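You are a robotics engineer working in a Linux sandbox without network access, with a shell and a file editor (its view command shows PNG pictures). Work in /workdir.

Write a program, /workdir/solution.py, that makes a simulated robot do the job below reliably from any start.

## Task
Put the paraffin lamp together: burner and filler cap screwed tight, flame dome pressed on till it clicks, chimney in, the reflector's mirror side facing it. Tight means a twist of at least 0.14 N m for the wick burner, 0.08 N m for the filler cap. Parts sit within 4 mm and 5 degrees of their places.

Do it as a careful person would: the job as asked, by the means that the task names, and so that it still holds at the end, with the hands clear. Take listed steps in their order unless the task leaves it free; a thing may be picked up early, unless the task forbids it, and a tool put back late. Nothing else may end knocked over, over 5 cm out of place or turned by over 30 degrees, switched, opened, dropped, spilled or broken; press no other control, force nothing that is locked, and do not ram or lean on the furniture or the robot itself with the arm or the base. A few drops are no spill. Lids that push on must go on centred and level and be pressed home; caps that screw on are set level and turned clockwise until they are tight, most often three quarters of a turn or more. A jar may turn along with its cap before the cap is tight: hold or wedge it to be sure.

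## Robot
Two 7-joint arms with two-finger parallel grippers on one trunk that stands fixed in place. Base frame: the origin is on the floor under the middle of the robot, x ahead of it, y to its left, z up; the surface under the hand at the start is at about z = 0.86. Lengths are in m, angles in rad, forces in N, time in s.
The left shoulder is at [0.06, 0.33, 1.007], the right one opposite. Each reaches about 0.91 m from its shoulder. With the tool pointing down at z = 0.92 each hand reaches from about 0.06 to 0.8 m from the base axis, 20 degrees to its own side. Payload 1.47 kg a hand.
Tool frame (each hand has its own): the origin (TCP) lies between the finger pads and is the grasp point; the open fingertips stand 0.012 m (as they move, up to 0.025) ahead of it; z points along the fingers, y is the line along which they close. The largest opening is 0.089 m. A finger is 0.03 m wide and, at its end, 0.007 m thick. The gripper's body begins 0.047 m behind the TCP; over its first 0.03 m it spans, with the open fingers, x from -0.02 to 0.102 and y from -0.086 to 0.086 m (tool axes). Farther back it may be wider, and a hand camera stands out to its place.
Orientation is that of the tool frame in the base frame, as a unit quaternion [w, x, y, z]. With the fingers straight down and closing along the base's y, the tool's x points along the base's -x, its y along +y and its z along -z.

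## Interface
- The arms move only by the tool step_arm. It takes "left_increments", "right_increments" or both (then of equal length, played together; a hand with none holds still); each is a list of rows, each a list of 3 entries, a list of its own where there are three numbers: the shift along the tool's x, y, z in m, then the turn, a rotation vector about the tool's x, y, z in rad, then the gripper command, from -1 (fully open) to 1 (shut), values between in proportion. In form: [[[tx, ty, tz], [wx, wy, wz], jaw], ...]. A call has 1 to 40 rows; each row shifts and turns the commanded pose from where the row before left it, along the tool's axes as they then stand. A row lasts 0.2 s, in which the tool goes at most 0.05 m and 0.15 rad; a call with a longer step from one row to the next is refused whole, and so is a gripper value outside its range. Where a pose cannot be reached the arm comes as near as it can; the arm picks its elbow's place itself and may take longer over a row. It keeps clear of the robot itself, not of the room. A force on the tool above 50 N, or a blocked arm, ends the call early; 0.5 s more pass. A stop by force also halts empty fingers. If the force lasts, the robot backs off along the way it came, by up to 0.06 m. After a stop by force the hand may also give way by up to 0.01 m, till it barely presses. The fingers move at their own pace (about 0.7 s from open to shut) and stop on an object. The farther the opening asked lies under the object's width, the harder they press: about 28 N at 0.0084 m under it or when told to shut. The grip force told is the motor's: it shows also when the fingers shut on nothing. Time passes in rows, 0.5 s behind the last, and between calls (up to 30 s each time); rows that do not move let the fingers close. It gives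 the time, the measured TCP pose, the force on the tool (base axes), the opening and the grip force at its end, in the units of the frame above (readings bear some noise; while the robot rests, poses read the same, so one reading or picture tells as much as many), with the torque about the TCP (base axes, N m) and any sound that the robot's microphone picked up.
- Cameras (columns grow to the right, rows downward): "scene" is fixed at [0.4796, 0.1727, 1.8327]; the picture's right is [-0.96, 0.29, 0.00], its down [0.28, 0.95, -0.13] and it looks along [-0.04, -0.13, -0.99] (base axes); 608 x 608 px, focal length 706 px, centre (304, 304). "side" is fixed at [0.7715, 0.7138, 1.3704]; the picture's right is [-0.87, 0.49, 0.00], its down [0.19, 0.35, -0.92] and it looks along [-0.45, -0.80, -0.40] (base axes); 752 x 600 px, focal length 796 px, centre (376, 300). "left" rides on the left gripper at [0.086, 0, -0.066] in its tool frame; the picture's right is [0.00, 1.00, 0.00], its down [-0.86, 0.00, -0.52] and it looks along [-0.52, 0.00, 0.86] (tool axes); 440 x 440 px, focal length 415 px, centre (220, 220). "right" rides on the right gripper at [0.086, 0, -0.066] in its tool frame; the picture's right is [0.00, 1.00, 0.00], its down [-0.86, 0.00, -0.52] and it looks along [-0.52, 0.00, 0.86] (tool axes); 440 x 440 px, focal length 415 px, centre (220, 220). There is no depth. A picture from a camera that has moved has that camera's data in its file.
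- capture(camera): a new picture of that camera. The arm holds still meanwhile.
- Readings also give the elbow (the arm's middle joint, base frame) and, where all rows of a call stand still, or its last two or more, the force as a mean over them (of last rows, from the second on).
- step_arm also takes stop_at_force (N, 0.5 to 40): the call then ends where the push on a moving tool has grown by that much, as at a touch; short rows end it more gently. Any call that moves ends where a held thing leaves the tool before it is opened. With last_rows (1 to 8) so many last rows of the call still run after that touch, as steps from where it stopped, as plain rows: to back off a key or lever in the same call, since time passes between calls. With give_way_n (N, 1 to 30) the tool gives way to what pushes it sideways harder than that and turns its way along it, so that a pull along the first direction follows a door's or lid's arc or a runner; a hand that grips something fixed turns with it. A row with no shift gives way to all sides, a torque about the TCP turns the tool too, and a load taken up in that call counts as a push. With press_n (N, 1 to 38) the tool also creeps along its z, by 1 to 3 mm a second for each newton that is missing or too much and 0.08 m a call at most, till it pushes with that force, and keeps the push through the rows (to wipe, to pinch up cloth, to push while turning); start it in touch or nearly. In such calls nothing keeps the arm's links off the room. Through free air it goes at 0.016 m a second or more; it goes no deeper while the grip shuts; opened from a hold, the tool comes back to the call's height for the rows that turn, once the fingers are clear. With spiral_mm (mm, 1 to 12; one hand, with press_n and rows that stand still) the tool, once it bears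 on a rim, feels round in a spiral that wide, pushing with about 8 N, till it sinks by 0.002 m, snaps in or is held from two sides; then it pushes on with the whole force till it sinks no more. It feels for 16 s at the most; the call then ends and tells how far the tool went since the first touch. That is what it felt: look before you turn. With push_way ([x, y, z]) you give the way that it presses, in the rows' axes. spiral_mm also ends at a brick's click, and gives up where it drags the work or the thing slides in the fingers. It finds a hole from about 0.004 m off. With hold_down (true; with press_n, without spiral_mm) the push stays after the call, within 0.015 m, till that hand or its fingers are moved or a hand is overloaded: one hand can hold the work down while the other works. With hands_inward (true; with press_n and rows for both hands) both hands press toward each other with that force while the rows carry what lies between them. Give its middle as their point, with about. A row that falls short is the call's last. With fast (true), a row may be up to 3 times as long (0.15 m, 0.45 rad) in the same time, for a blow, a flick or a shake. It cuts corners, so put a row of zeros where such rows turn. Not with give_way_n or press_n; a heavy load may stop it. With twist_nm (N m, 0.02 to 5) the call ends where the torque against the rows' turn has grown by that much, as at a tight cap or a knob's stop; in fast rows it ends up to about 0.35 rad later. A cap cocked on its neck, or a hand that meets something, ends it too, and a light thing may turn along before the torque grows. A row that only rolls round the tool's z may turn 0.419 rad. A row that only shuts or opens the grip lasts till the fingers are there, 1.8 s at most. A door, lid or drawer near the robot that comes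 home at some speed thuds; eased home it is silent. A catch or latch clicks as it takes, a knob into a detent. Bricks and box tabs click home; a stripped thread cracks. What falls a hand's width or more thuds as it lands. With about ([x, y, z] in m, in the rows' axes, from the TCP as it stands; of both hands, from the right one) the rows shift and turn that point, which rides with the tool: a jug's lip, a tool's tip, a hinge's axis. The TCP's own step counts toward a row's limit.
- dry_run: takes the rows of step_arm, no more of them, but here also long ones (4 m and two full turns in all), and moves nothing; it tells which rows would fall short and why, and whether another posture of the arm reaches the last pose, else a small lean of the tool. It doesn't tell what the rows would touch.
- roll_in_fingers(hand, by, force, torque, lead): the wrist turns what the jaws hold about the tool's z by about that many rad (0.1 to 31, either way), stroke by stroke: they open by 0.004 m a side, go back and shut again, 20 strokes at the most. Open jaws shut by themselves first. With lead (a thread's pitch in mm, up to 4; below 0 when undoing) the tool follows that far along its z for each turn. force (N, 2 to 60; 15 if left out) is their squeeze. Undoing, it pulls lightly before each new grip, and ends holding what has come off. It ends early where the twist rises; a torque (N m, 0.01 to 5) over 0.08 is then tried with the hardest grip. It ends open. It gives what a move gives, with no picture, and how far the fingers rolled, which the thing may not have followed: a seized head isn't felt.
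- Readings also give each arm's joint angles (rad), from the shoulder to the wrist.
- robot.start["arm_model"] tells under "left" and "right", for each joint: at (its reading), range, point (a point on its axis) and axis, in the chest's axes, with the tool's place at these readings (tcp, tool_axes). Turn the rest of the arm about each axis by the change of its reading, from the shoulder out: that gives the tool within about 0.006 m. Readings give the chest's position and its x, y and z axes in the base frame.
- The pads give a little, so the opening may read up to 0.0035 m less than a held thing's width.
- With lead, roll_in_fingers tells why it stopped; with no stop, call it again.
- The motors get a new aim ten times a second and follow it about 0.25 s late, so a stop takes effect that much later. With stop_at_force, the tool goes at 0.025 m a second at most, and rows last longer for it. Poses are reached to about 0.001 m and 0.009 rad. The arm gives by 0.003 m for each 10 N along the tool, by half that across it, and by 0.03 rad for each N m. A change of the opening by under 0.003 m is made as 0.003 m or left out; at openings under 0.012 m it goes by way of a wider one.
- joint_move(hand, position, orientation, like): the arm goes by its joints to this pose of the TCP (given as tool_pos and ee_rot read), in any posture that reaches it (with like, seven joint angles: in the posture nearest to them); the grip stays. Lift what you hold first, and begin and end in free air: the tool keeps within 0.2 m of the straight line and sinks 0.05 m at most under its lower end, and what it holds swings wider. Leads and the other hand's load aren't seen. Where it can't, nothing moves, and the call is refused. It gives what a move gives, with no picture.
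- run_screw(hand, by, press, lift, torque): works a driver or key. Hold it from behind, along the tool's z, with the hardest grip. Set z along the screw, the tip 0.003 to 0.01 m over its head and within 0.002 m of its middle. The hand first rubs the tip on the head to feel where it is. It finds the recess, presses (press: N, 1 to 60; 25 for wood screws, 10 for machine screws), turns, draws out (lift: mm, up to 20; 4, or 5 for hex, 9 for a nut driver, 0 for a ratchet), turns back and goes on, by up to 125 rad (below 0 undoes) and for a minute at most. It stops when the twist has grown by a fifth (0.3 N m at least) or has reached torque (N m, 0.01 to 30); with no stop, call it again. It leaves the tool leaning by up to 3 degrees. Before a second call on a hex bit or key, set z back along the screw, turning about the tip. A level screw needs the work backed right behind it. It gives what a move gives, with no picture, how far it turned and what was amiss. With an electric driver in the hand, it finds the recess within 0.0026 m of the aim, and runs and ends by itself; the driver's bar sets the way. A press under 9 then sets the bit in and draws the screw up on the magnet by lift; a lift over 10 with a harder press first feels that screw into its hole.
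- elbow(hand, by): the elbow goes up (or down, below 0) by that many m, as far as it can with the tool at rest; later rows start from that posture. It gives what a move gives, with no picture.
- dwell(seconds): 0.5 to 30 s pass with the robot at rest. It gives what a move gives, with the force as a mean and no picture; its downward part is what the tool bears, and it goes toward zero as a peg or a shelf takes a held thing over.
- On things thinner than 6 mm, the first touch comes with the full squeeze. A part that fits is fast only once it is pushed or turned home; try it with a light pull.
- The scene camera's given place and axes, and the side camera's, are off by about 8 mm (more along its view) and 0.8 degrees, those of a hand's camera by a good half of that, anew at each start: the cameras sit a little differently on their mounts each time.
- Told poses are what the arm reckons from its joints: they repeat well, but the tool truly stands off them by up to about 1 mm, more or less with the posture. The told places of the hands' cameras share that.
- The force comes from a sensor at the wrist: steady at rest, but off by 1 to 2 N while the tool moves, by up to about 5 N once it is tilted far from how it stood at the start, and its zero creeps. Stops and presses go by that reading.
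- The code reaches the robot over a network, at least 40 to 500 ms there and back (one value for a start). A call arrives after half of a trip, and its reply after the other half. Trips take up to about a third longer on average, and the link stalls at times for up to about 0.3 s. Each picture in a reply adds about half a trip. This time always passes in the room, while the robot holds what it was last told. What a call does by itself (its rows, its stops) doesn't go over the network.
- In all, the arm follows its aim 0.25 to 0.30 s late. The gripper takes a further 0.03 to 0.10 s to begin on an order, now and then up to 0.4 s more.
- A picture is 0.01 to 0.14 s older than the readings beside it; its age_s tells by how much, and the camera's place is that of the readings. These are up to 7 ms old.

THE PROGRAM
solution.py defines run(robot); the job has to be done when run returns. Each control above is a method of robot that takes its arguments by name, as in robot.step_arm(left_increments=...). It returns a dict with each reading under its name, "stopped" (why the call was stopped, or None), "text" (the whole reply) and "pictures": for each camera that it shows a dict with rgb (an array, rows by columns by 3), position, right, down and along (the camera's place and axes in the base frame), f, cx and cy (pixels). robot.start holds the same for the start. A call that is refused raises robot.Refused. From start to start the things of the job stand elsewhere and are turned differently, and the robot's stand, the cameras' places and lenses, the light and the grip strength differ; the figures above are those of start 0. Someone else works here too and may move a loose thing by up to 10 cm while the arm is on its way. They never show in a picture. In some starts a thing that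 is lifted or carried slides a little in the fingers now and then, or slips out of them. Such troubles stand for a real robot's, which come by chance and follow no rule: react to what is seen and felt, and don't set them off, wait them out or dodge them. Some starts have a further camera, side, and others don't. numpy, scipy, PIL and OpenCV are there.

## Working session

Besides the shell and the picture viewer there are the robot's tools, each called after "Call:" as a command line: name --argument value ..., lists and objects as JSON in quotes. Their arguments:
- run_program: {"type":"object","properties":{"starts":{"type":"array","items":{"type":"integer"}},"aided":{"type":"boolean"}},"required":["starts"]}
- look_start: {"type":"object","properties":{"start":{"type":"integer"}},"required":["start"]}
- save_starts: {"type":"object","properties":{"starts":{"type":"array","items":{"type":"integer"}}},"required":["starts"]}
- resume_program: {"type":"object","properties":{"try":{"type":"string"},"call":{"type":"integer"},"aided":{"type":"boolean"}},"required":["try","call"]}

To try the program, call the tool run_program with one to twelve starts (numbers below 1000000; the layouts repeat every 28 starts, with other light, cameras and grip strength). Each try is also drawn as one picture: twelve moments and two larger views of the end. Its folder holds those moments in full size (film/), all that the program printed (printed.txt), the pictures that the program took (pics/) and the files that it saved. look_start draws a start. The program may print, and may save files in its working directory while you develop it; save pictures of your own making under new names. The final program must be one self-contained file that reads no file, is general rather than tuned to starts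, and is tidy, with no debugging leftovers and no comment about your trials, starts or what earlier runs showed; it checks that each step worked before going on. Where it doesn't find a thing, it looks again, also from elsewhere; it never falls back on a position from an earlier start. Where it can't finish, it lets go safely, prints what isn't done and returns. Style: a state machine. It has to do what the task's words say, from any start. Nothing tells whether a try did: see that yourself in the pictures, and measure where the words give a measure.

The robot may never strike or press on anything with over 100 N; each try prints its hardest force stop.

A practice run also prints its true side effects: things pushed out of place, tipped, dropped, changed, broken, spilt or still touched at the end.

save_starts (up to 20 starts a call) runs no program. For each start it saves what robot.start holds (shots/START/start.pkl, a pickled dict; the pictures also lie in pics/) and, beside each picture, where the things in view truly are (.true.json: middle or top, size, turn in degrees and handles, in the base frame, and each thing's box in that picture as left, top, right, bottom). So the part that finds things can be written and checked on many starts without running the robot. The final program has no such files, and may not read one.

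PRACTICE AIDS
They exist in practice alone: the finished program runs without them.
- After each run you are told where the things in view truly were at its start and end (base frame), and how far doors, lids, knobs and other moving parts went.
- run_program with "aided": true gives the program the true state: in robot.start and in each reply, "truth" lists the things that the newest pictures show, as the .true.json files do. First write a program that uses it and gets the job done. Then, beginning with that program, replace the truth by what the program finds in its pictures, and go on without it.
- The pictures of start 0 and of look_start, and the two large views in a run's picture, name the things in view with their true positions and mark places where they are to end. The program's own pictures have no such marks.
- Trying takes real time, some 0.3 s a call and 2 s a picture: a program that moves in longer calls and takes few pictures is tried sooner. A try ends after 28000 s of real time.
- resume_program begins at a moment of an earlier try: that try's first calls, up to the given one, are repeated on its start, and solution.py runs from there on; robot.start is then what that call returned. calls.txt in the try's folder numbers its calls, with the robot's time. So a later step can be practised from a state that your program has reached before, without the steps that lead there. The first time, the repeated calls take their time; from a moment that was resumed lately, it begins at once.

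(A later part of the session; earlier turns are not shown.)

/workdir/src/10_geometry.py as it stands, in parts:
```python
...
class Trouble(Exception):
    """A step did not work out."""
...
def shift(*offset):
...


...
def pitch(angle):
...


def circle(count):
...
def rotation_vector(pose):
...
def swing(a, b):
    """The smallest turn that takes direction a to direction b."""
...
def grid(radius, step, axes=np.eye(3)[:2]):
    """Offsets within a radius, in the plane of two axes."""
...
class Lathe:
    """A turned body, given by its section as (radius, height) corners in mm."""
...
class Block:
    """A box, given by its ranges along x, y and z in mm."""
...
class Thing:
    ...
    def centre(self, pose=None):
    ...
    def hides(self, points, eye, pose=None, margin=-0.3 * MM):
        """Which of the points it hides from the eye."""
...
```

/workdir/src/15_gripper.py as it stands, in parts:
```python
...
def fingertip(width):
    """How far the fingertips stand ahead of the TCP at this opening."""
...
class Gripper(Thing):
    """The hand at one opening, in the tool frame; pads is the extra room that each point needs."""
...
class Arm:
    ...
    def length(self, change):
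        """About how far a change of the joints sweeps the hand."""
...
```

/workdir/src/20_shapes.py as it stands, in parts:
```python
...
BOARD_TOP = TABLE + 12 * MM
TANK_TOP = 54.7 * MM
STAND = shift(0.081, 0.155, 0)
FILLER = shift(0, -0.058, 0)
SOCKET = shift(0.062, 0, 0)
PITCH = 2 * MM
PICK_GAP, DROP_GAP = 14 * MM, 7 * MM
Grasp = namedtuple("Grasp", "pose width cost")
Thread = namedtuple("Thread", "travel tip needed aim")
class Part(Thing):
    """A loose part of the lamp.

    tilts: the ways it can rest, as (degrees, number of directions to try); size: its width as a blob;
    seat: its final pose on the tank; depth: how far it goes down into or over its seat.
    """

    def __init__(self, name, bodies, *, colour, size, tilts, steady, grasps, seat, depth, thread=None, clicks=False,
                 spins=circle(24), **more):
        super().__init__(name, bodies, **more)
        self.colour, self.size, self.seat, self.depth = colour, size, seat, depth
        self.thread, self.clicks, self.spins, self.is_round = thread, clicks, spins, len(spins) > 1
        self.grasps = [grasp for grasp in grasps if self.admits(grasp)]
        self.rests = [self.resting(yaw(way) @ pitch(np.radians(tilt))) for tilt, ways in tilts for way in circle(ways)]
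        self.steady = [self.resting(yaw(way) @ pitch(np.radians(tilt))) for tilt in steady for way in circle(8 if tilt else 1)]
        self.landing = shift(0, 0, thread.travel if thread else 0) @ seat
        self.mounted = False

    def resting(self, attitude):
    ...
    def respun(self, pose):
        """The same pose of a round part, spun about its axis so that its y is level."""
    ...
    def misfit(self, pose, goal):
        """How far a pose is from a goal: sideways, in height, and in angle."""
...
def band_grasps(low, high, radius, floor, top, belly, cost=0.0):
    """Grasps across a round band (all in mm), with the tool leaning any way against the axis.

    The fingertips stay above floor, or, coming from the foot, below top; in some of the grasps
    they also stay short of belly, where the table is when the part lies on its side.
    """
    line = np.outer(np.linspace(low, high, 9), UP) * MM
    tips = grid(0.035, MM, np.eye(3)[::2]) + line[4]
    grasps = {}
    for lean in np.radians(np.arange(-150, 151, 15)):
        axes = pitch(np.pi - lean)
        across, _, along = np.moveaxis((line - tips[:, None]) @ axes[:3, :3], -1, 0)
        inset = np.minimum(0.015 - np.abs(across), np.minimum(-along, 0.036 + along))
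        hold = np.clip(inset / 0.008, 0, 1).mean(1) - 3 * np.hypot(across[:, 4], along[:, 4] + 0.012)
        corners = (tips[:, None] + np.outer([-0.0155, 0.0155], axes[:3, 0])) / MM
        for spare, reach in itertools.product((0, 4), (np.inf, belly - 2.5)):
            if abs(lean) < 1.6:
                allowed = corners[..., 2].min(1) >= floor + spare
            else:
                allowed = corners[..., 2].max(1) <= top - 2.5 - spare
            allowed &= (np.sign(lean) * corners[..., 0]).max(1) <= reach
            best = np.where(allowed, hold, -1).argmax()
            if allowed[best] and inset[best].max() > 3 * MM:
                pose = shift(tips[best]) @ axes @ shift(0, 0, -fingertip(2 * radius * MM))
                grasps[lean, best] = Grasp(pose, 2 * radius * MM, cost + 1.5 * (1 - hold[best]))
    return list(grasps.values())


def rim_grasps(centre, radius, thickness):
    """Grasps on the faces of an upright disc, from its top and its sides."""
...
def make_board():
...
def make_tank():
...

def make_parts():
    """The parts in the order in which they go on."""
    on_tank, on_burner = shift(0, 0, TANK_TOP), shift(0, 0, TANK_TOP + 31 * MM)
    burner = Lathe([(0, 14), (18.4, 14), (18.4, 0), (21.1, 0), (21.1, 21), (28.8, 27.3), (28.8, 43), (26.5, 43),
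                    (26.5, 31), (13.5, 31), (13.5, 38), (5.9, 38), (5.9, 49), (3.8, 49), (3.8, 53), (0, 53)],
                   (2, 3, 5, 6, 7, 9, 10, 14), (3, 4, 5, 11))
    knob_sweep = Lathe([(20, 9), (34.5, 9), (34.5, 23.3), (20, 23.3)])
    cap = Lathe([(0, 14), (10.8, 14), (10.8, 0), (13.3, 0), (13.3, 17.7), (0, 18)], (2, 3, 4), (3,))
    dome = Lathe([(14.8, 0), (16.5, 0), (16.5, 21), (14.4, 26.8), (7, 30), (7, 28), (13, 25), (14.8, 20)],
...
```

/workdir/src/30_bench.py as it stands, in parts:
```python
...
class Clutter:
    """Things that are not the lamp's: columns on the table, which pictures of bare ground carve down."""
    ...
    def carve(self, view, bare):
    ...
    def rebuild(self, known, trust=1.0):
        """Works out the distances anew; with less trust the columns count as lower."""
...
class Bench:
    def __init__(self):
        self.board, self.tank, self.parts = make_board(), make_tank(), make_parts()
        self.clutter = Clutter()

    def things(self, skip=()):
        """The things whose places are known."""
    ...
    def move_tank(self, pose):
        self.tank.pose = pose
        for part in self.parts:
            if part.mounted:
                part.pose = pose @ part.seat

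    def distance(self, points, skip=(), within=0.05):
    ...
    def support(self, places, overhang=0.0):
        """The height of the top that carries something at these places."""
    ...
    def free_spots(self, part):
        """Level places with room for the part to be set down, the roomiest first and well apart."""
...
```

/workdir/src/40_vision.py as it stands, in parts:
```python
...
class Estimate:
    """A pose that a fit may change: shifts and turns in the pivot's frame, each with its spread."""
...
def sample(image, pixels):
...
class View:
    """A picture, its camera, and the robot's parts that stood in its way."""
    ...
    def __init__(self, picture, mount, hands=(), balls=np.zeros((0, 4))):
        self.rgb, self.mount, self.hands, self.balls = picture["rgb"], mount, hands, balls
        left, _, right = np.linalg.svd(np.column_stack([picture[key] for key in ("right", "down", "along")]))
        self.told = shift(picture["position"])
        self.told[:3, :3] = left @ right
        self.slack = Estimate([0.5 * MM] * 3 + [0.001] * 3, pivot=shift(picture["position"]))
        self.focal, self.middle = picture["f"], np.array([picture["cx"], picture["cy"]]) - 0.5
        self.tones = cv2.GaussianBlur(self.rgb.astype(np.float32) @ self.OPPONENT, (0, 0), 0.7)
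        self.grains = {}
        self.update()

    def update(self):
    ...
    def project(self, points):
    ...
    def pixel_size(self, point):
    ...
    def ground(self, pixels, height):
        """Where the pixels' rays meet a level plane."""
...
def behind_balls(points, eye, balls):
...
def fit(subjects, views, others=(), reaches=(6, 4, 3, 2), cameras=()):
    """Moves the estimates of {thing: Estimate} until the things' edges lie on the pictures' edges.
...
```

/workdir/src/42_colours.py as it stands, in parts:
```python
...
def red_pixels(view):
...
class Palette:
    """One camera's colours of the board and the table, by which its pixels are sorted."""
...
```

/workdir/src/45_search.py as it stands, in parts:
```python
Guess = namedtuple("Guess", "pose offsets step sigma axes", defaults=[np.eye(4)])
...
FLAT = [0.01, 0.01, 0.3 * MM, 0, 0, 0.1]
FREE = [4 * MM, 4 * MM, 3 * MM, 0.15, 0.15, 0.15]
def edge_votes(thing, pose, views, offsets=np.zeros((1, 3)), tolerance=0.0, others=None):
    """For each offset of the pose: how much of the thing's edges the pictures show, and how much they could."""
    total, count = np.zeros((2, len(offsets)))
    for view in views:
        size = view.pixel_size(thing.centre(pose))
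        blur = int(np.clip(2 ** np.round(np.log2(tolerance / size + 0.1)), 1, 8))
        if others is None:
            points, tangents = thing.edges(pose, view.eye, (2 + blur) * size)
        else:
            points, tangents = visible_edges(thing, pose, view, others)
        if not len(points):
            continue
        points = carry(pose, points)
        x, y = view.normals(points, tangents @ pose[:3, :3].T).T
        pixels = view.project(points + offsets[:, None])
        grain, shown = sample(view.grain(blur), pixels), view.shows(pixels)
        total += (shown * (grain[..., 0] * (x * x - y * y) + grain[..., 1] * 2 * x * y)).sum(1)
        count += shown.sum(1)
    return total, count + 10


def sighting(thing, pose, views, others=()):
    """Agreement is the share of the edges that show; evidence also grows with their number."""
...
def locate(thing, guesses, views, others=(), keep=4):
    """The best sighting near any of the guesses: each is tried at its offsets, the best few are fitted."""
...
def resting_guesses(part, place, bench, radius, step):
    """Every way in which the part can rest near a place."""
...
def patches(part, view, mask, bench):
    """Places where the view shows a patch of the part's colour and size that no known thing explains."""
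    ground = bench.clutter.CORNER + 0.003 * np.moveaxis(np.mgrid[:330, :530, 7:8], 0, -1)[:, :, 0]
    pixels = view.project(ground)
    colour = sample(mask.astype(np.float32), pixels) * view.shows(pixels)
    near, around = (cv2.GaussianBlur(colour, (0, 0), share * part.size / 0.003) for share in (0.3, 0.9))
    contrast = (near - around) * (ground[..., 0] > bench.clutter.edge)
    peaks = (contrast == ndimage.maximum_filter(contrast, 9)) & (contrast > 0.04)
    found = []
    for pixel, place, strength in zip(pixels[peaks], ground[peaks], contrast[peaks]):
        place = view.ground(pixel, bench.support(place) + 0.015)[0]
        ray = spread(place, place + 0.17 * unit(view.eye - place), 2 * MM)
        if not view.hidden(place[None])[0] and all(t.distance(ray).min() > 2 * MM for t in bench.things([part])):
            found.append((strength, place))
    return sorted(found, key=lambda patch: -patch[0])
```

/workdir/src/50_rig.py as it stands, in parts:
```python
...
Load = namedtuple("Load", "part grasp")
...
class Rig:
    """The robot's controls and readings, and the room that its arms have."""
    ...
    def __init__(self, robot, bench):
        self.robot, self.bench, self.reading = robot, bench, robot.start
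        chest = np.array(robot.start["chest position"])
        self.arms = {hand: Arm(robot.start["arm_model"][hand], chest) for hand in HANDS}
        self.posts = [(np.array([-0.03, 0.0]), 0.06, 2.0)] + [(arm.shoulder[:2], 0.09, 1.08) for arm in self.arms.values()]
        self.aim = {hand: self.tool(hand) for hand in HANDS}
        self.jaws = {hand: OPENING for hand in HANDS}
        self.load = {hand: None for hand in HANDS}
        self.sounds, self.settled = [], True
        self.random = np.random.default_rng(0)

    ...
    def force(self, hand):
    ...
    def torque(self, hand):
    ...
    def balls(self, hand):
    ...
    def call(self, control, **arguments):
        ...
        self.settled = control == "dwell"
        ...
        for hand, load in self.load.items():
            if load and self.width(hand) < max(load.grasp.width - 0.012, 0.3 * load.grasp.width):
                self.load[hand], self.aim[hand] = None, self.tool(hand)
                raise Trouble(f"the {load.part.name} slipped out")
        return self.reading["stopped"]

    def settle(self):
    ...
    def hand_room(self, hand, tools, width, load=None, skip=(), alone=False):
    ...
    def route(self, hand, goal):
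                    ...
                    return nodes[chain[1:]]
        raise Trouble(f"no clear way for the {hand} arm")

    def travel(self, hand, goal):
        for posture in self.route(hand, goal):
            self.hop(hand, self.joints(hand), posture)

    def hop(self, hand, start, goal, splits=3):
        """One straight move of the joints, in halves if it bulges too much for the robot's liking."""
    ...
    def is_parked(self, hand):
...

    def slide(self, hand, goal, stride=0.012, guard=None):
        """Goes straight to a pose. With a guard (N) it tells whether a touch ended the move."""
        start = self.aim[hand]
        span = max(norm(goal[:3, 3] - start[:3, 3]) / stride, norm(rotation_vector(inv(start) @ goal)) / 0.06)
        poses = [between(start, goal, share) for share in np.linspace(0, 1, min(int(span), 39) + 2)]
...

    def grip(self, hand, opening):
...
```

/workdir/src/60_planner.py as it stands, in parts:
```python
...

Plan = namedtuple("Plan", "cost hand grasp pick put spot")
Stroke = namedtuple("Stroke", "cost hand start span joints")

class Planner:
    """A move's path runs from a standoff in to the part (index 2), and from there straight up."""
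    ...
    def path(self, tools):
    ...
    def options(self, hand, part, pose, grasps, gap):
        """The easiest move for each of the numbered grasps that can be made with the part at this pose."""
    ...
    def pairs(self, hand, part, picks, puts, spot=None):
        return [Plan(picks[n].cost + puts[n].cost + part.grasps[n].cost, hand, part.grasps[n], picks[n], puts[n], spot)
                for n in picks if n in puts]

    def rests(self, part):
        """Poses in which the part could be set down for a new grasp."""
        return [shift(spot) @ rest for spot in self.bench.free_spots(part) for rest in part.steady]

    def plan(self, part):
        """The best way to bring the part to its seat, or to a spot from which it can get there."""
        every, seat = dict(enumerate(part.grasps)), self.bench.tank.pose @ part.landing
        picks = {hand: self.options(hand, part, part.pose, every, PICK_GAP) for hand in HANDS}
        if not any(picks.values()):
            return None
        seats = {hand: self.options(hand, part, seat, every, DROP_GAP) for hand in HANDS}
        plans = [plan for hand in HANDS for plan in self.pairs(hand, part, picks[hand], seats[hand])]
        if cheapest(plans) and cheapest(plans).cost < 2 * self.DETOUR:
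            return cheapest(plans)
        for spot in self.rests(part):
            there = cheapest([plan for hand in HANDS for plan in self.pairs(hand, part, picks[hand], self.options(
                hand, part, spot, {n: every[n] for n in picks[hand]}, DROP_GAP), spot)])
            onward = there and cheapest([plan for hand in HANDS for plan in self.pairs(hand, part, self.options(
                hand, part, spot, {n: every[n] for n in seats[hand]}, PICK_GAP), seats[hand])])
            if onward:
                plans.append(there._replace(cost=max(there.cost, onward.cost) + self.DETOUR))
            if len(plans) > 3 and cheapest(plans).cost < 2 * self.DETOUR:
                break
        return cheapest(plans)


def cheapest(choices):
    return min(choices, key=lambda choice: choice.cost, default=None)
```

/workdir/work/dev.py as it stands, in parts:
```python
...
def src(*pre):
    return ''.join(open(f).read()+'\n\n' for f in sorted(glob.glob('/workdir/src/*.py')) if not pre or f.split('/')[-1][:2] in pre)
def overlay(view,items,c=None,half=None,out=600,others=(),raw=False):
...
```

```bash
cd /workdir && mkdir -p work/bak && cp -r src work/bak/src1 && python - <<'E'
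def sub(f,a,b):
    s=open(f).read(); assert s.count(a)==1,(f,a,s.count(a)); open(f,'w').write(s.replace(a,b))
f='src/20_shapes.py'
sub(f,'''    tilts: the ways it can rest, as (degrees, number of directions to try); size: its width as a blob;
    seat: its final pose on the tank; depth: how far it goes down into or over its seat.
''','''    size: its width as a patch of colour; tilts: the ways it can rest, as (degrees, directions to try);
    steady: the tilts in which it may be set down; seat: its final pose on its host.
''')
sub(f,'grasps, seat, depth, thread=None, clicks=False,\n                 spins=circle(24), **more):','grasps, host, seat, thread=None,\n                 clicks=False, spins=circle(24), **more):')
sub(f,'self.colour, self.size, self.seat, self.depth = colour, size, seat, depth','self.colour, self.size, self.host, self.seat = colour, size, host, seat')
sub(f,'''        self.landing = shift(0, 0, thread.travel if thread else 0) @ seat
        self.mounted = False
''','''        self.mounted = self.fastened = self.done = False

    def place(self):
        """Where it belongs as the lamp stands now; an unfastened thread keeps it higher."""
        loose = self.thread.travel if self.thread and not self.fastened else 0
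        return shift(0, 0, loose) @ self.host.pose @ self.seat
''')
s=open(f).read(); a=s.index('def make_parts')
s=s[:a]+'''def make_parts(tank):
    """The parts in the order in which they go on."""
    on_tank, on_burner = shift(0, 0, TANK_TOP), shift(0, 0, 31 * MM)
    burner = Part(
        "wick burner",
        [Lathe([(0, 14), (18.4, 14), (18.4, 0), (21.1, 0), (21.1, 21), (28.8, 27.3), (28.8, 43), (26.5, 43),
                (26.5, 31), (13.5, 31), (13.5, 38), (5.9, 38), (5.9, 49), (3.8, 49), (3.8, 53), (0, 53)],
               (2, 3, 5, 6, 7, 9, 10, 14), (3, 4, 5, 11))],
        guards=[Lathe([(20, 9), (34.5, 9), (34.5, 23.3), (20, 23.3)])], colour="brass", size=0.05,
        tilts=[(0, 1), (22, 8), (75, 16), (158, 8)], steady=[0], grasps=band_grasps(27.3, 43, 28.8, 25.5, 50, 28.8),
        host=tank, seat=on_tank, thread=Thread(6.7 * MM, 30 * MM, 0.14, 0.28))
    cap = Part(
        "filler cap", [Lathe([(0, 14), (10.8, 14), (10.8, 0), (13.3, 0), (13.3, 17.7), (0, 18)], (2, 3, 4), (3,))],
        colour="brass", size=0.025, tilts=[(0, 1), (31, 8), (90, 12), (149, 8), (180, 1)], steady=[0, 90],
        grasps=band_grasps(0, 18, 13.3, 2.5, 18, 13.3),
        host=tank, seat=FILLER @ on_tank, thread=Thread(5.6 * MM, 7 * MM, 0.08, 0.16))
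    dome = Part(
        "flame dome",
        [Lathe([(14.8, 0), (16.5, 0), (16.5, 21), (14.4, 26.8), (7, 30), (7, 28), (13, 25), (14.8, 20)],
               (0, 1, 3, 4), (1, 2))],
        colour="pale", size=0.03, tilts=[(0, 1), (26, 8), (90, 16), (154, 8), (180, 1)], steady=[0, 90],
        grasps=band_grasps(0, 22, 16.5, 13.5, 30, 16.5) + band_grasps(0, 22, 16.5, 2.5, 30, 16.5),
        host=burner, seat=on_burner, clicks=True)
    chimney = Part(
        "chimney",
        [Lathe([(22, 0), (24.9, 0), (24.9, 18.5), (29.2, 40), (29.5, 55), (18.9, 100.5), (18.4, 165),
                (15.4, 165), (15.9, 100), (26.5, 55), (26.2, 40), (22, 18.5)], (1, 6, 7), (1, 2, 3, 4, 5))],
        glass=True, colour="pale", size=0.05, tilts=[(0, 1), (96, 36)], steady=[0, 96],
        grasps=(band_grasps(104, 132, 18.8, 101, 175, 21) + band_grasps(132, 162, 18.5, 101, 175, 18.5, 0.3)
                + band_grasps(40, 56, 29.4, 22, 175, 29.4, 0.2)),
        host=burner, seat=on_burner)
    reflector = Part(
        "reflector",
        [Block((-1.5, 1.5), (-9.3, 9.3), (0, 110)),
         Lathe([(0, 7), (52, 7), (52, 11.3), (49.1, 11.3), (0, 11.3)], (1, 2, 3), at=shift(0, 0, 0.105) @ pitch(-np.pi / 2))],
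        colour="red", size=0.09, tilts=[(84, 24), (-90, 24)], steady=[], spins=[0.0],
        grasps=rim_grasps(shift(-0.009, 0, 0.105), 0.052, 4.3 * MM), host=tank, seat=SOCKET @ on_tank)
    return [burner, cap, dome, chimney, reflector]
'''
s=s.replace('grasps[lean, best] =','grasps[lean, best] =')
open(f,'w').write(s)
f='src/30_bench.py'
sub(f,'''        self.board, self.tank, self.parts = make_board(), make_tank(), make_parts()
        self.clutter = Clutter()
''','''        self.board, self.tank = make_board(), make_tank()
        self.parts, self.clutter = make_parts(self.tank), Clutter()
''')
sub(f,'part.pose = pose @ part.seat\n','''part.pose = part.place()

    def stands(self, part):
        """The pose of the reflector in its stand on the board; the other parts have none."""
        return [] if part.is_round else [self.board.pose @ STAND]
''')
f='src/45_search.py'
sub(f,'bench.support(place) + 0.015)','bench.support(place) + 0.01)')
f='src/50_rig.py'
sub(f,'''            if load and self.width(hand) < max(load.grasp.width - 0.012, 0.3 * load.grasp.width):
                self.load[hand], self.aim[hand] = None, self.tool(hand)
                raise Trouble(f"the {load.part.name} slipped out")
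        return self.reading["stopped"]
''','''            if load and self.width(hand) < max(load.grasp.width - 0.012, 0.2 * load.grasp.width):
                self.unload(hand)
                load.part.pose, self.aim[hand] = None, self.tool(hand)
                raise Trouble(f"the {load.part.name} slipped out")
            if load:
                load.part.pose = self.tool(hand) @ inv(load.grasp.pose)
        return self.reading["stopped"]

    def hold(self, hand, part, width):
        """Notes that the part, where it is now, rides with this hand."""
        self.load[hand], part.held = Load(part, Grasp(inv(part.pose) @ self.tool(hand), width, 0.0)), True

    def unload(self, hand):
        self.load[hand].part.held, self.load[hand] = False, None
''')
sub(f,'''        self.sounds, self.settled = [], True''','''        self.sounds, self.settled = [], False''')
f='src/40_vision.py'
sub(f,'self.grains = {}','self.grains, self.masks = {}, None')
f='src/60_planner.py'
sub(f,'self.bench.tank.pose @ part.landing','part.place()')
sub(f,'"cost hand grasp pick put spot"','"cost hand grasp pick spot"')
sub(f,'part.grasps[n], picks[n], puts[n], spot)','part.grasps[n], picks[n], spot)')
sub(f,'Stroke = namedtuple("Stroke", "cost hand start span joints")','Stroke = namedtuple("Stroke", "cost hand tool span joints")')
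sub(f,'''        return [shift(spot) @ rest for spot in self.bench.free_spots(part) for rest in part.steady]
''','''        spots = self.bench.free_spots(part)
        return [shift(spot) @ rest for spot in spots for rest in part.steady] + self.bench.stands(part)
''')
sub(f,'''        return cheapest(plans)


def''','''        return cheapest(plans)

    def put(self, hand, pose):
        """The move that sets the hand's load down in this pose, if there is one."""
        part, grasp = self.rig.load[hand]
        return self.options(hand, part, pose, {0: grasp}, DROP_GAP).get(0)

    def stroke(self, part, tip, width, gap):
        """The widest free turn of a hand that stands over the part with its fingertips at this height."""
        grasp, strokes = Grasp(shift(0, 0, tip + fingertip(width)) @ pitch(np.pi), width, 0.0), []
        rolls = np.linspace(-2.3, 2.3, 93)
        for hand in HANDS:
            for move in self.options(hand, part, part.pose, {0: grasp}, gap).values():
                tools = move.path[2] @ np.array([yaw(roll - move.joints[2, 6]) for roll in rolls])
                lowest = shift(0, 0, part.host.pose[2, 3] + part.seat[2, 3] - part.pose[2, 3]) @ tools
                room = np.min([self.rig.hand_room(hand, poses, width + gap, skip=[part], alone=True)
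                               for poses in (lowest, shift(self.STANDOFF / 2 * UP) @ tools)], axis=0)
                arcs, count = ndimage.label(room > 1.5 * MM)
                if count:
                    first, last = np.flatnonzero(arcs == np.bincount(arcs)[1:].argmax() + 1)[[0, -1]]
                    span, joints = rolls[last] - rolls[first], np.r_[move.joints[0, :6], rolls[first]]
                    strokes.append(Stroke(move.cost + 1 / (span + 0.01), hand, tools[first], span, joints))
        return cheapest(strokes)


def''')
E
cat > src/55_eyes.py <<'E'
# --------------------------------------------------------------------------
# Looking
# --------------------------------------------------------------------------

class Eyes:
    """Takes the pictures and keeps the places of the things up to date."""
    SURE = 0.33
    LEVEL = np.array([[0.0, 0, 1, 0], [-1, 0, 0, 0], [0, -1, 0, 0], [0, 0, 0, 1]])

    def __init__(self, rig, bench):
        self.rig, self.bench, self.palettes, self.lenses = rig, bench, {}, {}
        self.mounts = {hand: Estimate([5 * MM] * 3 + [0.008] * 3) for hand in HANDS}
        self.mounts["scene"] = Estimate([8 * MM, 8 * MM, 15 * MM] + [0.014] * 3)

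    def look(self, camera):
        rig = self.rig
        rig.settle()
        view = View(rig.robot.capture(camera=camera)["pictures"][camera], self.mounts[camera],
                    [(Gripper.at(rig.width(hand)), rig.tool(hand)) for hand in HANDS],
                    np.vstack([rig.balls(hand) for hand in HANDS]))
        if camera in HANDS:
            self.lenses[camera] = inv(rig.tool(camera)) @ view.told
        if camera in self.palettes:
            self.sort(camera, view)
        return view

    def sort(self, camera, view):
        view.masks = self.palettes[camera].sort(view, self.bench.board)
        self.bench.clutter.carve(view, view.masks["bare"])

    def visit(self, points, distance, earlier=(), hands=HANDS, slopes=(40, 55, 70), skip=()):
        """Takes a picture of the points with a hand's camera, from another side than the earlier views."""
        rig, middle = self.rig, (points.min(0) + points.max(0)) / 2
        choices = list(itertools.product(circle(16), np.radians(slopes), circle(4), (1, 1.3, 1.7)))
        cameras = np.array([shift(middle) @ yaw(way) @ pitch(slope) @ self.LEVEL @ yaw(roll)
                            @ shift(0, 0.05 * far * distance, -far * distance) for way, slope, roll, far in choices])
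        costs = np.array([2.5 * (far - 1) for *_, far in choices])
        for view in earlier:
            costs += 3 * np.exp(-(np.arccos(np.clip(cameras[:, :3, 2] @ view.pose[:3, 2], -1, 1)) / 0.7) ** 2)
            costs += np.exp(-(norm(rotation_vector(inv(view.pose) @ cameras), axis=1) / 1.2) ** 2)
        ranked = []
        for hand in hands:
            tools = cameras @ inv(self.lenses[hand] @ self.mounts[hand].pose)
            moves = rig.moves(hand, tools[:, None], OPENING, alone=not rig.load[OTHER[hand]], margin=0.03)
            for move, cost, camera in zip(moves, costs, cameras):
                if move:
                    way = rig.arms[hand].length(move.joints[0] - rig.joints(hand)) + 0.5 * (not rig.is_parked(OTHER[hand]))
                    ranked.append((move.cost + cost + 0.7 * way, hand, move.joints[0], camera[:3, 3]))
        ranked = sorted(ranked, key=lambda entry: entry[0])[:120]
        points = points[::max(1, len(points) // 40)]
        for _, hand, joints, _ in sorted(ranked, key=lambda e: e[0] + 5 * self.covered(points, e[3], e[1], skip))[:3]:
            if not rig.load[OTHER[hand]]:
                rig.park(OTHER[hand])
            rig.grip(hand, OPENING)
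            route = rig.route(hand, joints)
            if route is not None:
                rig.follow(hand, route)
                return self.look(hand)
        raise Trouble("no hand can get a view")

    def covered(self, points, eye, hand, skip):
        """The share of the points that known things or the other hand's work would hide from an eye."""
        rig, other = self.rig, OTHER[hand]
        hidden = np.zeros(len(points), bool)
        if rig.load[other]:
            hidden |= Gripper.at(rig.width(other)).hides(points, eye, rig.tool(other))
            hidden |= behind_balls(points, eye, rig.balls(other))
        for thing in self.bench.things(skip):
            hidden |= thing.hides(points, eye, margin=-2 * MM)
        return hidden.mean()

    # The tank and the cameras

    def find_tank(self):
        """Finds the tank and its board in whichever picture shows them."""
        board, tank = self.bench.board, self.bench.tank
        views = {camera: self.look(camera) for camera in ("scene", *HANDS)}
        for view in views.values():
            across = int(0.12 / view.pixel_size(view.ground(view.middle, BOARD_TOP + TANK_TOP)[0]))
            red = cv2.blur(red_pixels(view).astype(np.float32), (across, across))
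            place = view.ground(np.unravel_index(red.argmax(), red.shape)[::-1], BOARD_TOP + TANK_TOP)[0] - TANK_TOP * UP
            seen = locate(tank, [Guess(shift(place) @ yaw(a), grid(0.03, 0.003), 0.003, FLAT) for a in circle(36)], [view])
            if red.max() > 0.3 and seen.agreement > self.SURE:
                tank.pose = seen.pose
                guesses = [Guess(tank.pose @ yaw(a), grid(0.1, 0.008), 0.008, FLAT) for a in circle(120)]
                board.pose = locate(board, guesses, [view], [tank]).pose
                return views["scene"]
        raise Trouble("the tank is not to be seen")

    def calibrate(self):
        """Finds the tank, and from views all round it how each camera sits on its mount."""
        board, tank = self.bench.board, self.bench.tank
        views = {"scene": [self.find_tank()], "left": [], "right": []}
        for hand in HANDS:
            for _ in range(4):
                points = carry(tank.pose, tank.points)
                views[hand].append(self.visit(points, 0.32, views[hand], [hand], (45, 60, 80), [tank]))
        every = sum(views.values(), [])
        for view in every:
            guess = Guess(tank.pose, grid(0.05, 0.003, view.pose[:3, :2].T), 0.003, [0.01] * 3 + [0.02] * 3)
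            error = tank.pose @ inv(locate(tank, [guess], [view]).pose)
            view.slack.change = np.r_[carry(error, view.eye)[0] - view.eye, rotation_vector(error)]
            view.update()
        subjects = {thing: Estimate(FLAT, thing.pose, thing.pose) for thing in (tank, board)}
        for looseness in (30, 1):
            for view in every:
                view.slack.sigma = looseness * np.array(View.SLACK)
            fit(subjects, every, [tank, board], cameras=["slack", "mount"])
            tank.pose, board.pose = subjects[tank].pose, subjects[board].pose
        for camera, own in views.items():
            if sighting(tank, tank.pose, own).agreement < self.SURE:
                raise Trouble(f"the {camera} camera's pictures do not fit the tank")
            self.palettes[camera] = Palette(own, self.bench)
            for view in own:
                self.sort(camera, view)

    def follow(self, thing, views):
        """Where the tank or the board is now; it is searched for if it has been moved."""
        near = [Guess(thing.pose, grid(0.006, 0.002), 0.002, FLAT)]
        seen = locate(thing, near, views, self.bench.things())
        if seen.agreement < self.SURE + 0.1:
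            far = [Guess(thing.pose @ yaw(a), grid(0.13, 0.004), 0.004, FLAT) for a in np.linspace(-0.8, 0.8, 9)]
            seen = max(seen, locate(thing, far, views), key=lambda s: s.evidence)
        if seen.agreement < self.SURE - 0.1:
            raise Trouble(f"the {thing.name} is not where it was")
        return seen.pose

    # Loose parts

    def survey(self, wanted):
        """Checks the known places in the scene picture and finds the wanted parts whose places are not known."""
        bench = self.bench
        scene = self.look("scene")
        moved = self.follow(bench.tank, [scene])
        if norm(carry(moved, bench.tank.points) - carry(bench.tank.pose, bench.tank.points), axis=1).max() > 0.008:
            bench.move_tank(moved)
        for part in wanted:
            if part.pose is not None and not part.mounted and not self.is_still_there(part, scene):
                part.pose = None
        for part in sorted(wanted, key=lambda part: -part.radius):
            if part.pose is None:
                self.find(part, scene)
        bench.clutter.rebuild(bench.things())

    def is_still_there(self, part, view):
        guess = Guess(part.pose, grid(0.004, 0.001), 0.001, [2 * MM, 2 * MM, 0, 0, 0, 0])
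        hidden = view.hidden(carry(part.pose, part.points), self.bench.things([part])).mean() > 0.7
        return hidden or locate(part, [guess], [view], self.bench.things()).agreement > 0.2

    def homes(self, part):
        """Guesses for the part in its stand, and in its seat."""
        seats = [part.place()] if part.host is self.bench.tank or part.host.mounted else []
        return [Guess(pose, grid(0.006, 0.002), 0.002, FREE) for pose in self.bench.stands(part) + seats]

    def candidates(self, part, view):
        """Poses in which this view may show the part, the likeliest first."""
        bench, mask, ranked = self.bench, view.masks[part.colour], []
        for strength, place in patches(part, view, mask, bench)[:14]:
            guesses = resting_guesses(part, place, bench, part.radius / 2 + 0.004, 0.003)
            seen = locate(part, guesses, [view], bench.things(), keep=2)
            colour = sample(mask.astype(np.float32), view.project(carry(seen.pose, part.points))[None]).mean()
            ranked.append((seen.evidence * min(colour / 0.4, 1) * (0.2 + strength), seen.pose))
        poses = [pose for _, pose in sorted(ranked, key=lambda entry: -entry[0])]
        return bench.stands(part) + poses[:3] + [guess.pose for guess in self.homes(part)[-1:]]

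    def find(self, part, view):
        """Looks closely at the likely places in this view until one turns out to hold the part."""
        self.bench.clutter.rebuild(self.bench.things())
        for pose in self.candidates(part, view):
            if self.inspect(part, pose):
                return True
        return False

    def search(self, part):
        """Looks over the table with the hands' cameras."""
        for y, x in itertools.product((0, 0.3, -0.3), (0.4, 0.7)):
            view = self.visit(grid(0.1, 0.05) + [x, y, BOARD_TOP], 0.4, slopes=(50, 65, 80))
            if self.find(part, view):
                return True
        return False

    def inspect(self, part, pose):
        """Takes close views of a likely place; if they show the part, its pose is set."""
        bench, views, place = self.bench, [], part.centre(pose)
        guesses = resting_guesses(part, place, bench, 0.022, 0.002)
        guesses += [guess for guess in self.homes(part) if norm(part.centre(guess.pose) - place) < 0.05]
        for _ in range(3):
            views = views[-1:] + [self.visit(carry(pose, part.points), 0.17 + 1.2 * part.radius, views, skip=[part])]
            seen = locate(part, guesses, views, bench.things([part]), keep=6)
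            if sighting(part, seen.pose, views[-1:], bench.things([part])).agreement < self.SURE - 0.1:
                return False
            if len(views) > 1:
                estimate = Estimate(FREE, seen.pose, shift(part.centre(seen.pose)))
                fit({part: estimate}, views, bench.things([part]), (3, 2), ["slack"])
                if self.shows(part, estimate.pose, views):
                    part.pose = part.respun(estimate.pose)
                    return True
        return False

    def shows(self, part, pose, views):
        """Whether each of the views shows the part in this pose."""
        return all(sighting(part, pose, [view], self.bench.things([part])).agreement > self.SURE for view in views)

    def confirm(self, part, hand):
        """How far the part stands from its known place, as this hand's camera sees it; None if it is gone."""
        guess = Guess(part.pose, grid(0.012, 0.001), 0.001, [3 * MM, 3 * MM, 0.3 * MM, 0.01, 0.01, 0.02])
        seen = locate(part, [guess], [self.look(hand)], self.bench.things())
        return part.centre(seen.pose) - part.centre() if seen.agreement > self.SURE - 0.1 else None

    # Parts at the lamp

    def measure(self, part, guesses, views, host):
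        """Fits the part and what it goes onto in the same pictures, so that the cameras' errors cancel."""
        bench = self.bench
        base = bench.board if host is bench.board else bench.tank
        if base is bench.tank:
            bench.move_tank(self.follow(base, views))
        subjects = {thing: Estimate([2 * MM, 2 * MM, 0.3 * MM, 0, 0, 0.02], thing.pose, thing.pose) for thing in (base, host)}
        fit(subjects, views, bench.things(), (4, 3), ["slack"])
        pose = locate(part, guesses, views, bench.things()).pose
        subjects[part] = Estimate(FREE, pose, shift(part.centre(pose)))
        part.pose = pose
        fit(subjects, views, bench.things(), (4, 3, 2), ["slack"])
        if base is bench.tank:
            bench.move_tank(subjects[base].pose)
        for thing, estimate in subjects.items():
            thing.pose = estimate.pose
        return sighting(part, part.pose, views, bench.things()).agreement > self.SURE

    def measure_load(self, hand, goal, host):
        """Measures the held part over its goal, with the own camera and from two sides with the other hand's."""
        rig = self.rig
        part, grasp = rig.load[hand]
        foot = part.points[part.points[:, 2] < 0.08]
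        points = np.vstack([carry(part.pose, foot), carry(goal, foot)])
        views = []
        for _ in range(2):
            views.append(self.visit(points, 0.2 + part.radius, views, [OTHER[hand]], (15, 30, 45), [part]))
        views.append(self.look(hand))
        tool, expected = rig.tool(hand), part.pose
        pinch = tool @ shift(0, 0, fingertip(grasp.width) - 0.008)
        guesses = [Guess(pinch @ pitch(angle) @ inv(pinch) @ expected, grid(0.014, 0.0015, tool[:3, :3:2].T), 0.0015,
                         [3 * MM, 1 * MM, 3 * MM, 0.03, 0.1, 0.03], tool) for angle in np.radians(np.arange(-32, 33, 4))]
        if not self.measure(part, guesses, views, host):
            part.pose = expected
            raise Trouble(f"the {part.name} is not to be made out in the fingers")
        rig.hold(hand, part, grasp.width)

    def measure_seated(self, part):
        """Measures a part that has been let go in its seat; tells whether it was seen there."""
        views = []
        for _ in range(2):
            views.append(self.visit(carry(part.pose, part.points), 0.2 + part.radius, views, slopes=(30, 45), skip=[part]))
        home = part.host.pose @ part.seat
        guesses = [Guess(shift(0, 0, height) @ home, grid(0.006, 0.001), 0.001, FREE) for height in np.arange(7) * 2 * MM]
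        return self.measure(part, guesses, views, part.host)
E
python - <<'E'
def sub(f,a,b):
    s=open(f).read(); assert s.count(a)==1,(f,a,s.count(a)); open(f,'w').write(s.replace(a,b))
f='/workdir/src/40_vision.py'
sub(f,'Estimate([0.5 * MM] * 3 + [0.001] * 3, pivot','Estimate(self.SLACK, pivot')
sub(f,'''np.float32)

    def __init__(self, picture''','''np.float32)
    SLACK = [0.7 * MM] * 3 + [0.001] * 3

    def __init__(self, picture''')
f='/workdir/src/50_rig.py'
sub(f,'''        raise Trouble(f"no clear way for the {hand} arm")

    def travel(self, hand, goal):
        for posture in self.route(hand, goal):
            self.hop(hand, self.joints(hand), posture)
''','''        return None

    def follow(self, hand, route):
        for posture in route:
            self.hop(hand, self.joints(hand), posture)

    def travel(self, hand, goal):
        route = self.route(hand, goal)
        if route is None:
            raise Trouble(f"no clear way for the {hand} arm")
        self.follow(hand, route)
''')
E
cat > src/70_job.py <<'E'
# --------------------------------------------------------------------------
# The job
# --------------------------------------------------------------------------

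class Job:
    """The state machine: each state is a method that returns the next one, or raises Trouble."""
    SETBACKS = 7
    TOUCH = 4.0
    STILL = np.zeros(3)

    def __init__(self, robot):
        self.bench = Bench()
        self.rig = Rig(robot, self.bench)
        self.eyes, self.planner = Eyes(self.rig, self.bench), Planner(self.rig, self.bench)
        self.part = self.hand = self.plan = self.spot = None
        self.way_out = []
        self.setbacks, self.tries = Counter(), 0

    def run(self):
        state = self.calibrate
        while state:
            try:
                state = state()
            except Trouble as trouble:
                print(f"Setback: {trouble}.")
                self.setbacks[self.part] += 1
                state = self.report if self.setbacks[self.part] > self.SETBACKS + 3 else self.recover

    def remaining(self):
        """The parts that are still to be done and can be."""
        given_up = [part for part in self.bench.parts if self.setbacks[part] >= self.SETBACKS]
        return [part for part in self.bench.parts if not part.done and part not in given_up and part.host not in given_up]

    def park(self):
        for hand in sorted(HANDS, key=lambda hand: hand == self.hand):
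            self.rig.park(hand)

    def back_out(self):
        while self.way_out:
            self.rig.slide(self.hand, self.way_out.pop())

    def come_to(self, hand, posture, opening):
        self.hand = hand
        self.rig.park(OTHER[hand])
        self.rig.grip(hand, opening)
        self.rig.travel(hand, posture)

    def go_in(self, tool):
        """From a standoff, feels the way in to a pose at the part."""
        rig, hand = self.rig, self.hand
        rig.slide(hand, tool @ shift(0, 0, -Planner.STANDOFF))
        self.way_out = [rig.aim[hand]]
        if rig.slide(hand, tool, 0.005, self.TOUCH + 1) and norm(rig.tool(hand)[:3, 3] - tool[:3, 3]) > 2.5 * MM:
            raise Trouble(f"the hand met something on its way to the {self.part.name}")

    # States: finding and choosing

    def calibrate(self):
        self.park()
        self.eyes.calibrate()
        return self.survey

    def survey(self):
        wanted = self.remaining()
        if not wanted:
            return self.finish
        self.part = part = wanted[0]
        self.park()
        self.eyes.survey(wanted)
        if part.pose is None and not self.eyes.search(part):
            raise Trouble(f"the {part.name} is not to be found")
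        sideways, height, angle = part.misfit(part.pose, part.place())
        if part.mounted or (sideways < 2.5 * MM and height < 2.5 * MM and angle < 0.06):
            part.mounted, part.pose = True, part.place()
            return self.fasten
        return self.choose

    def choose(self):
        part, bench, views = self.part, self.bench, []
        for trust in (1, 1, 1, 0.5, 0.25):
            bench.clutter.rebuild(bench.things(), trust)
            self.plan = self.planner.plan(part)
            if self.plan:
                return self.pick
            views.append(self.eyes.visit(carry(part.pose, part.points), 0.3, views, slopes=(25, 40, 55), skip=[part]))
        raise Trouble(f"no hand can get at the {part.name}")

    # States: moving a part

    def pick(self):
        rig, part, (_, hand, grasp, move, self.spot) = self.rig, self.part, self.plan
        self.come_to(hand, move.joints[0], grasp.width + PICK_GAP)
        offset = self.eyes.confirm(part, hand)
        if offset is None or norm(offset) > 5 * MM:
            part.pose = None
            raise Trouble(f"the {part.name} has been moved")
        part.pose = shift(offset) @ part.pose
        self.go_in(shift(offset) @ move.path[2])
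        rig.grip(hand, 0)
        if abs(rig.width(hand) - grasp.width) > min(5 * MM, 0.8 * grasp.width):
            rig.grip(hand, grasp.width + PICK_GAP)
            part.pose = None
            raise Trouble(f"the fingers missed the {part.name}")
        part.pose = rig.tool(hand) @ inv(grasp.pose)
        rig.hold(hand, part, grasp.width)
        self.way_out = [shift(Planner.RISE * UP) @ rig.aim[hand]]
        self.back_out()
        self.tries = 0
        return self.carry

    def goal(self):
        return self.part.place() if self.spot is None else self.spot

    def carry(self):
        move = self.planner.put(self.hand, self.goal())
        if not move:
            raise Trouble(f"the {self.part.name} cannot be set down as it is held")
        self.come_to(self.hand, move.joints[-1], 0)
        return self.align if self.spot is None or not self.part.is_round else self.lower

    def align(self):
        part, before = self.part, self.goal()
        self.eyes.measure_load(self.hand, before, part.host if self.spot is None else self.bench.board)
        if self.spot is not None:
            self.spot, = self.bench.stands(part)
        sideways, _, angle = part.misfit(part.pose, self.goal())
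        self.tries += 1
        if self.tries > 5:
            raise Trouble(f"the {part.name} does not go in")
        return self.carry if sideways > 0.012 or angle > 0.15 else self.lower

    def lower(self):
        rig, hand, part, goal = self.rig, self.hand, self.part, self.goal()
        if part.is_round:
            goal = shift(goal[:3, 3]) @ swing(part.pose[:3, 2], goal[:3, 2]) @ shift(-part.pose[:3, 3]) @ part.pose
        tool = goal @ inv(rig.load[hand].grasp.pose) if False else goal @ rig.load[hand].grasp.pose
        rig.slide(hand, shift((Planner.RISE - 0.005) * UP) @ tool)
        self.way_out = [shift(Planner.RISE * UP) @ tool]
        rig.slide(hand, shift(-5 * MM * UP) @ tool, 0.003, self.TOUCH)
        if rig.tool(hand)[2, 3] - tool[2, 3] > (2.5 * MM if self.spot is None or not part.is_round else 0.012):
            self.back_out()
            return self.align
        return self.release

    def release(self):
        rig, hand, part = self.rig, self.hand, self.part
        width = rig.load[hand].grasp.width
        rig.slide(hand, rig.tool(hand))
        rig.unload(hand)
        self.way_out = [rig.aim[hand] @ shift(0, 0, -Planner.STANDOFF)]
        rig.grip(hand, max(width + DROP_GAP, 0.013))
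        self.back_out()
        if self.spot is not None:
            pose, part.pose = part.pose, None
            self.eyes.inspect(part, pose)
            return self.survey
        part.mounted, part.pose = True, part.place()
        return self.fasten

    # States: fastening

    def fasten(self):
        if self.part.fastened:
            return self.check
        return self.screw if self.part.thread else self.press if self.part.clicks else self.check

    def stand_over(self, tip, width, gap):
        """Brings a hand over the mounted part; gives the pose at the part and the turn that is free from there."""
        part, bench = self.part, self.bench
        stroke = self.planner.stroke(part, tip, width, gap)
        if not stroke:
            raise Trouble(f"there is no room to fasten the {part.name}")
        self.come_to(stroke.hand, stroke.joints, width + gap)
        before = part.pose
        bench.move_tank(self.eyes.follow(bench.tank, [self.eyes.look(stroke.hand)]))
        offset = (part.pose - before)[:3, 3] * [1, 1, 0]
        if norm(offset) > 0.01:
            raise Trouble("the tank has been moved")
        return shift(offset) @ stroke.tool, stroke.span

    def screw(self):
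        """Runs the thread down in quick strokes until it resists, then tightens it by the measured twist."""
        rig, part, thread, width = self.rig, self.part, self.part.thread, self.part.grasps[0].width
        top, span = self.stand_over(thread.tip, width, DROP_GAP)
        self.go_in(top)
        hand, opening, push = self.hand, width + DROP_GAP, 5 * MM * UP
        count, turned = int(np.ceil(span / 0.32)), 0.0

        def sunk(angle):
            return min(angle * PITCH / (2 * np.pi), thread.travel)

        while turned < 30:
            step, lead = span / count * UP, (sunk(turned + span) - sunk(turned)) / count * UP
            rows = ([(self.STILL, self.STILL, 0), (push, self.STILL, 0)] + [(lead, step, 0)] * count
                    + [(-push, self.STILL, 0), (self.STILL, self.STILL, opening)] + [(self.STILL, -step, opening)] * count)
            if rig.rows(hand, rows, twist_nm=0.1):
                turned += rotation_vector(inv(top @ yaw(span / 2)) @ rig.tool(hand))[2] + span / 2
                break
            turned += span
        twist = 0.0
        for _ in range(int(2.5 / span) + 1):
            rig.rows(hand, [(self.STILL, self.STILL, opening)])
            start = top @ shift(sunk(turned) * UP)
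            rig.slide(hand, start, swivel=0.3)
            twist = max(twist, self.tighten(start @ shift(push), span, thread.aim))
            rig.slide(hand, rig.tool(hand))
            if twist >= thread.aim:
                break
        rig.grip(hand, opening)
        self.way_out = [rig.aim[hand] @ shift(0, 0, -Planner.STANDOFF)]
        self.back_out()
        if twist < 1.3 * thread.needed:
            raise Trouble(f"the {part.name} does not get tight")
        part.fastened, part.pose = True, part.host.pose @ part.seat
        return self.check

    def tighten(self, start, span, aim):
        """Grips and turns in small steps until the twist is reached; gives the greatest twist."""
        rig, hand = self.rig, self.hand
        zero, twist = rig.torque(hand)[2], 0.0
        rig.grip(hand, 0)
        for angle in np.arange(0.12, span + 0.01, 0.12):
            rig.slide(hand, start @ yaw(angle), swivel=0.15)
            twist = max(twist, rig.torque(hand)[2] - zero)
            if twist >= aim:
                break
        return twist

    def press(self):
        """Presses on the dome with the fingertips, harder step by step, until it clicks."""
        rig, part = self.rig, self.part
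        top, _ = self.stand_over(part.points[:, 2].max() + 4 * MM, 0.008, 0.0)
        self.go_in(top)
        hand = self.hand
        zero, rig.sounds = rig.force(hand)[2], []
        for depth in np.arange(0.008, 0.05, 0.003):
            rig.rows(hand, [((inv(rig.aim[hand]) @ top @ shift(depth * UP))[:3, 3], self.STILL, 0.008)])
            if rig.sounds or rig.force(hand)[2] - zero > 40:
                break
        part.fastened = bool(rig.sounds)
        self.back_out()
        if not part.fastened:
            part.mounted, part.pose = False, None
            raise Trouble(f"the {part.name} did not click")
        return self.check

    def check(self):
        part = self.part
        seen = self.eyes.measure_seated(part)
        sideways, height, angle = part.misfit(part.pose, part.host.pose @ part.seat)
        if not seen or sideways > 3 * MM or height > 2.5 * MM or angle > 0.075:
            part.mounted, part.fastened, part.pose = False, False, None
            raise Trouble(f"the {part.name} does not sit right")
        part.done = True
        return self.survey

    # States: ending

    def recover(self):
        """Backs out of the trouble, and finds a place for a part that is still held."""
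        rig, hand = self.rig, self.hand
        if not self.eyes.palettes:
            return self.calibrate if self.setbacks[None] < 3 else self.finish
        if hand and not rig.load[hand] and rig.jaws[hand] == 0:
            rig.grip(hand, max(rig.width(hand) + DROP_GAP, 0.013))
        self.back_out()
        if not hand or not rig.load[hand]:
            return self.survey
        self.tries = 0
        for self.spot in self.planner.rests(self.part):
            if self.planner.put(hand, self.spot):
                return self.carry
        raise Trouble(f"there is no place to set the {self.part.name} down")

    def finish(self):
        self.park()
        return self.report

    def report(self):
        missing = [part.name for part in self.bench.parts if not part.done]
        print("Not done: " + ", ".join(missing) + "." if missing else "The lamp is together.")


def run(robot):
    Job(robot).run()
E
python - <<'E'
def sub(f,a,b):
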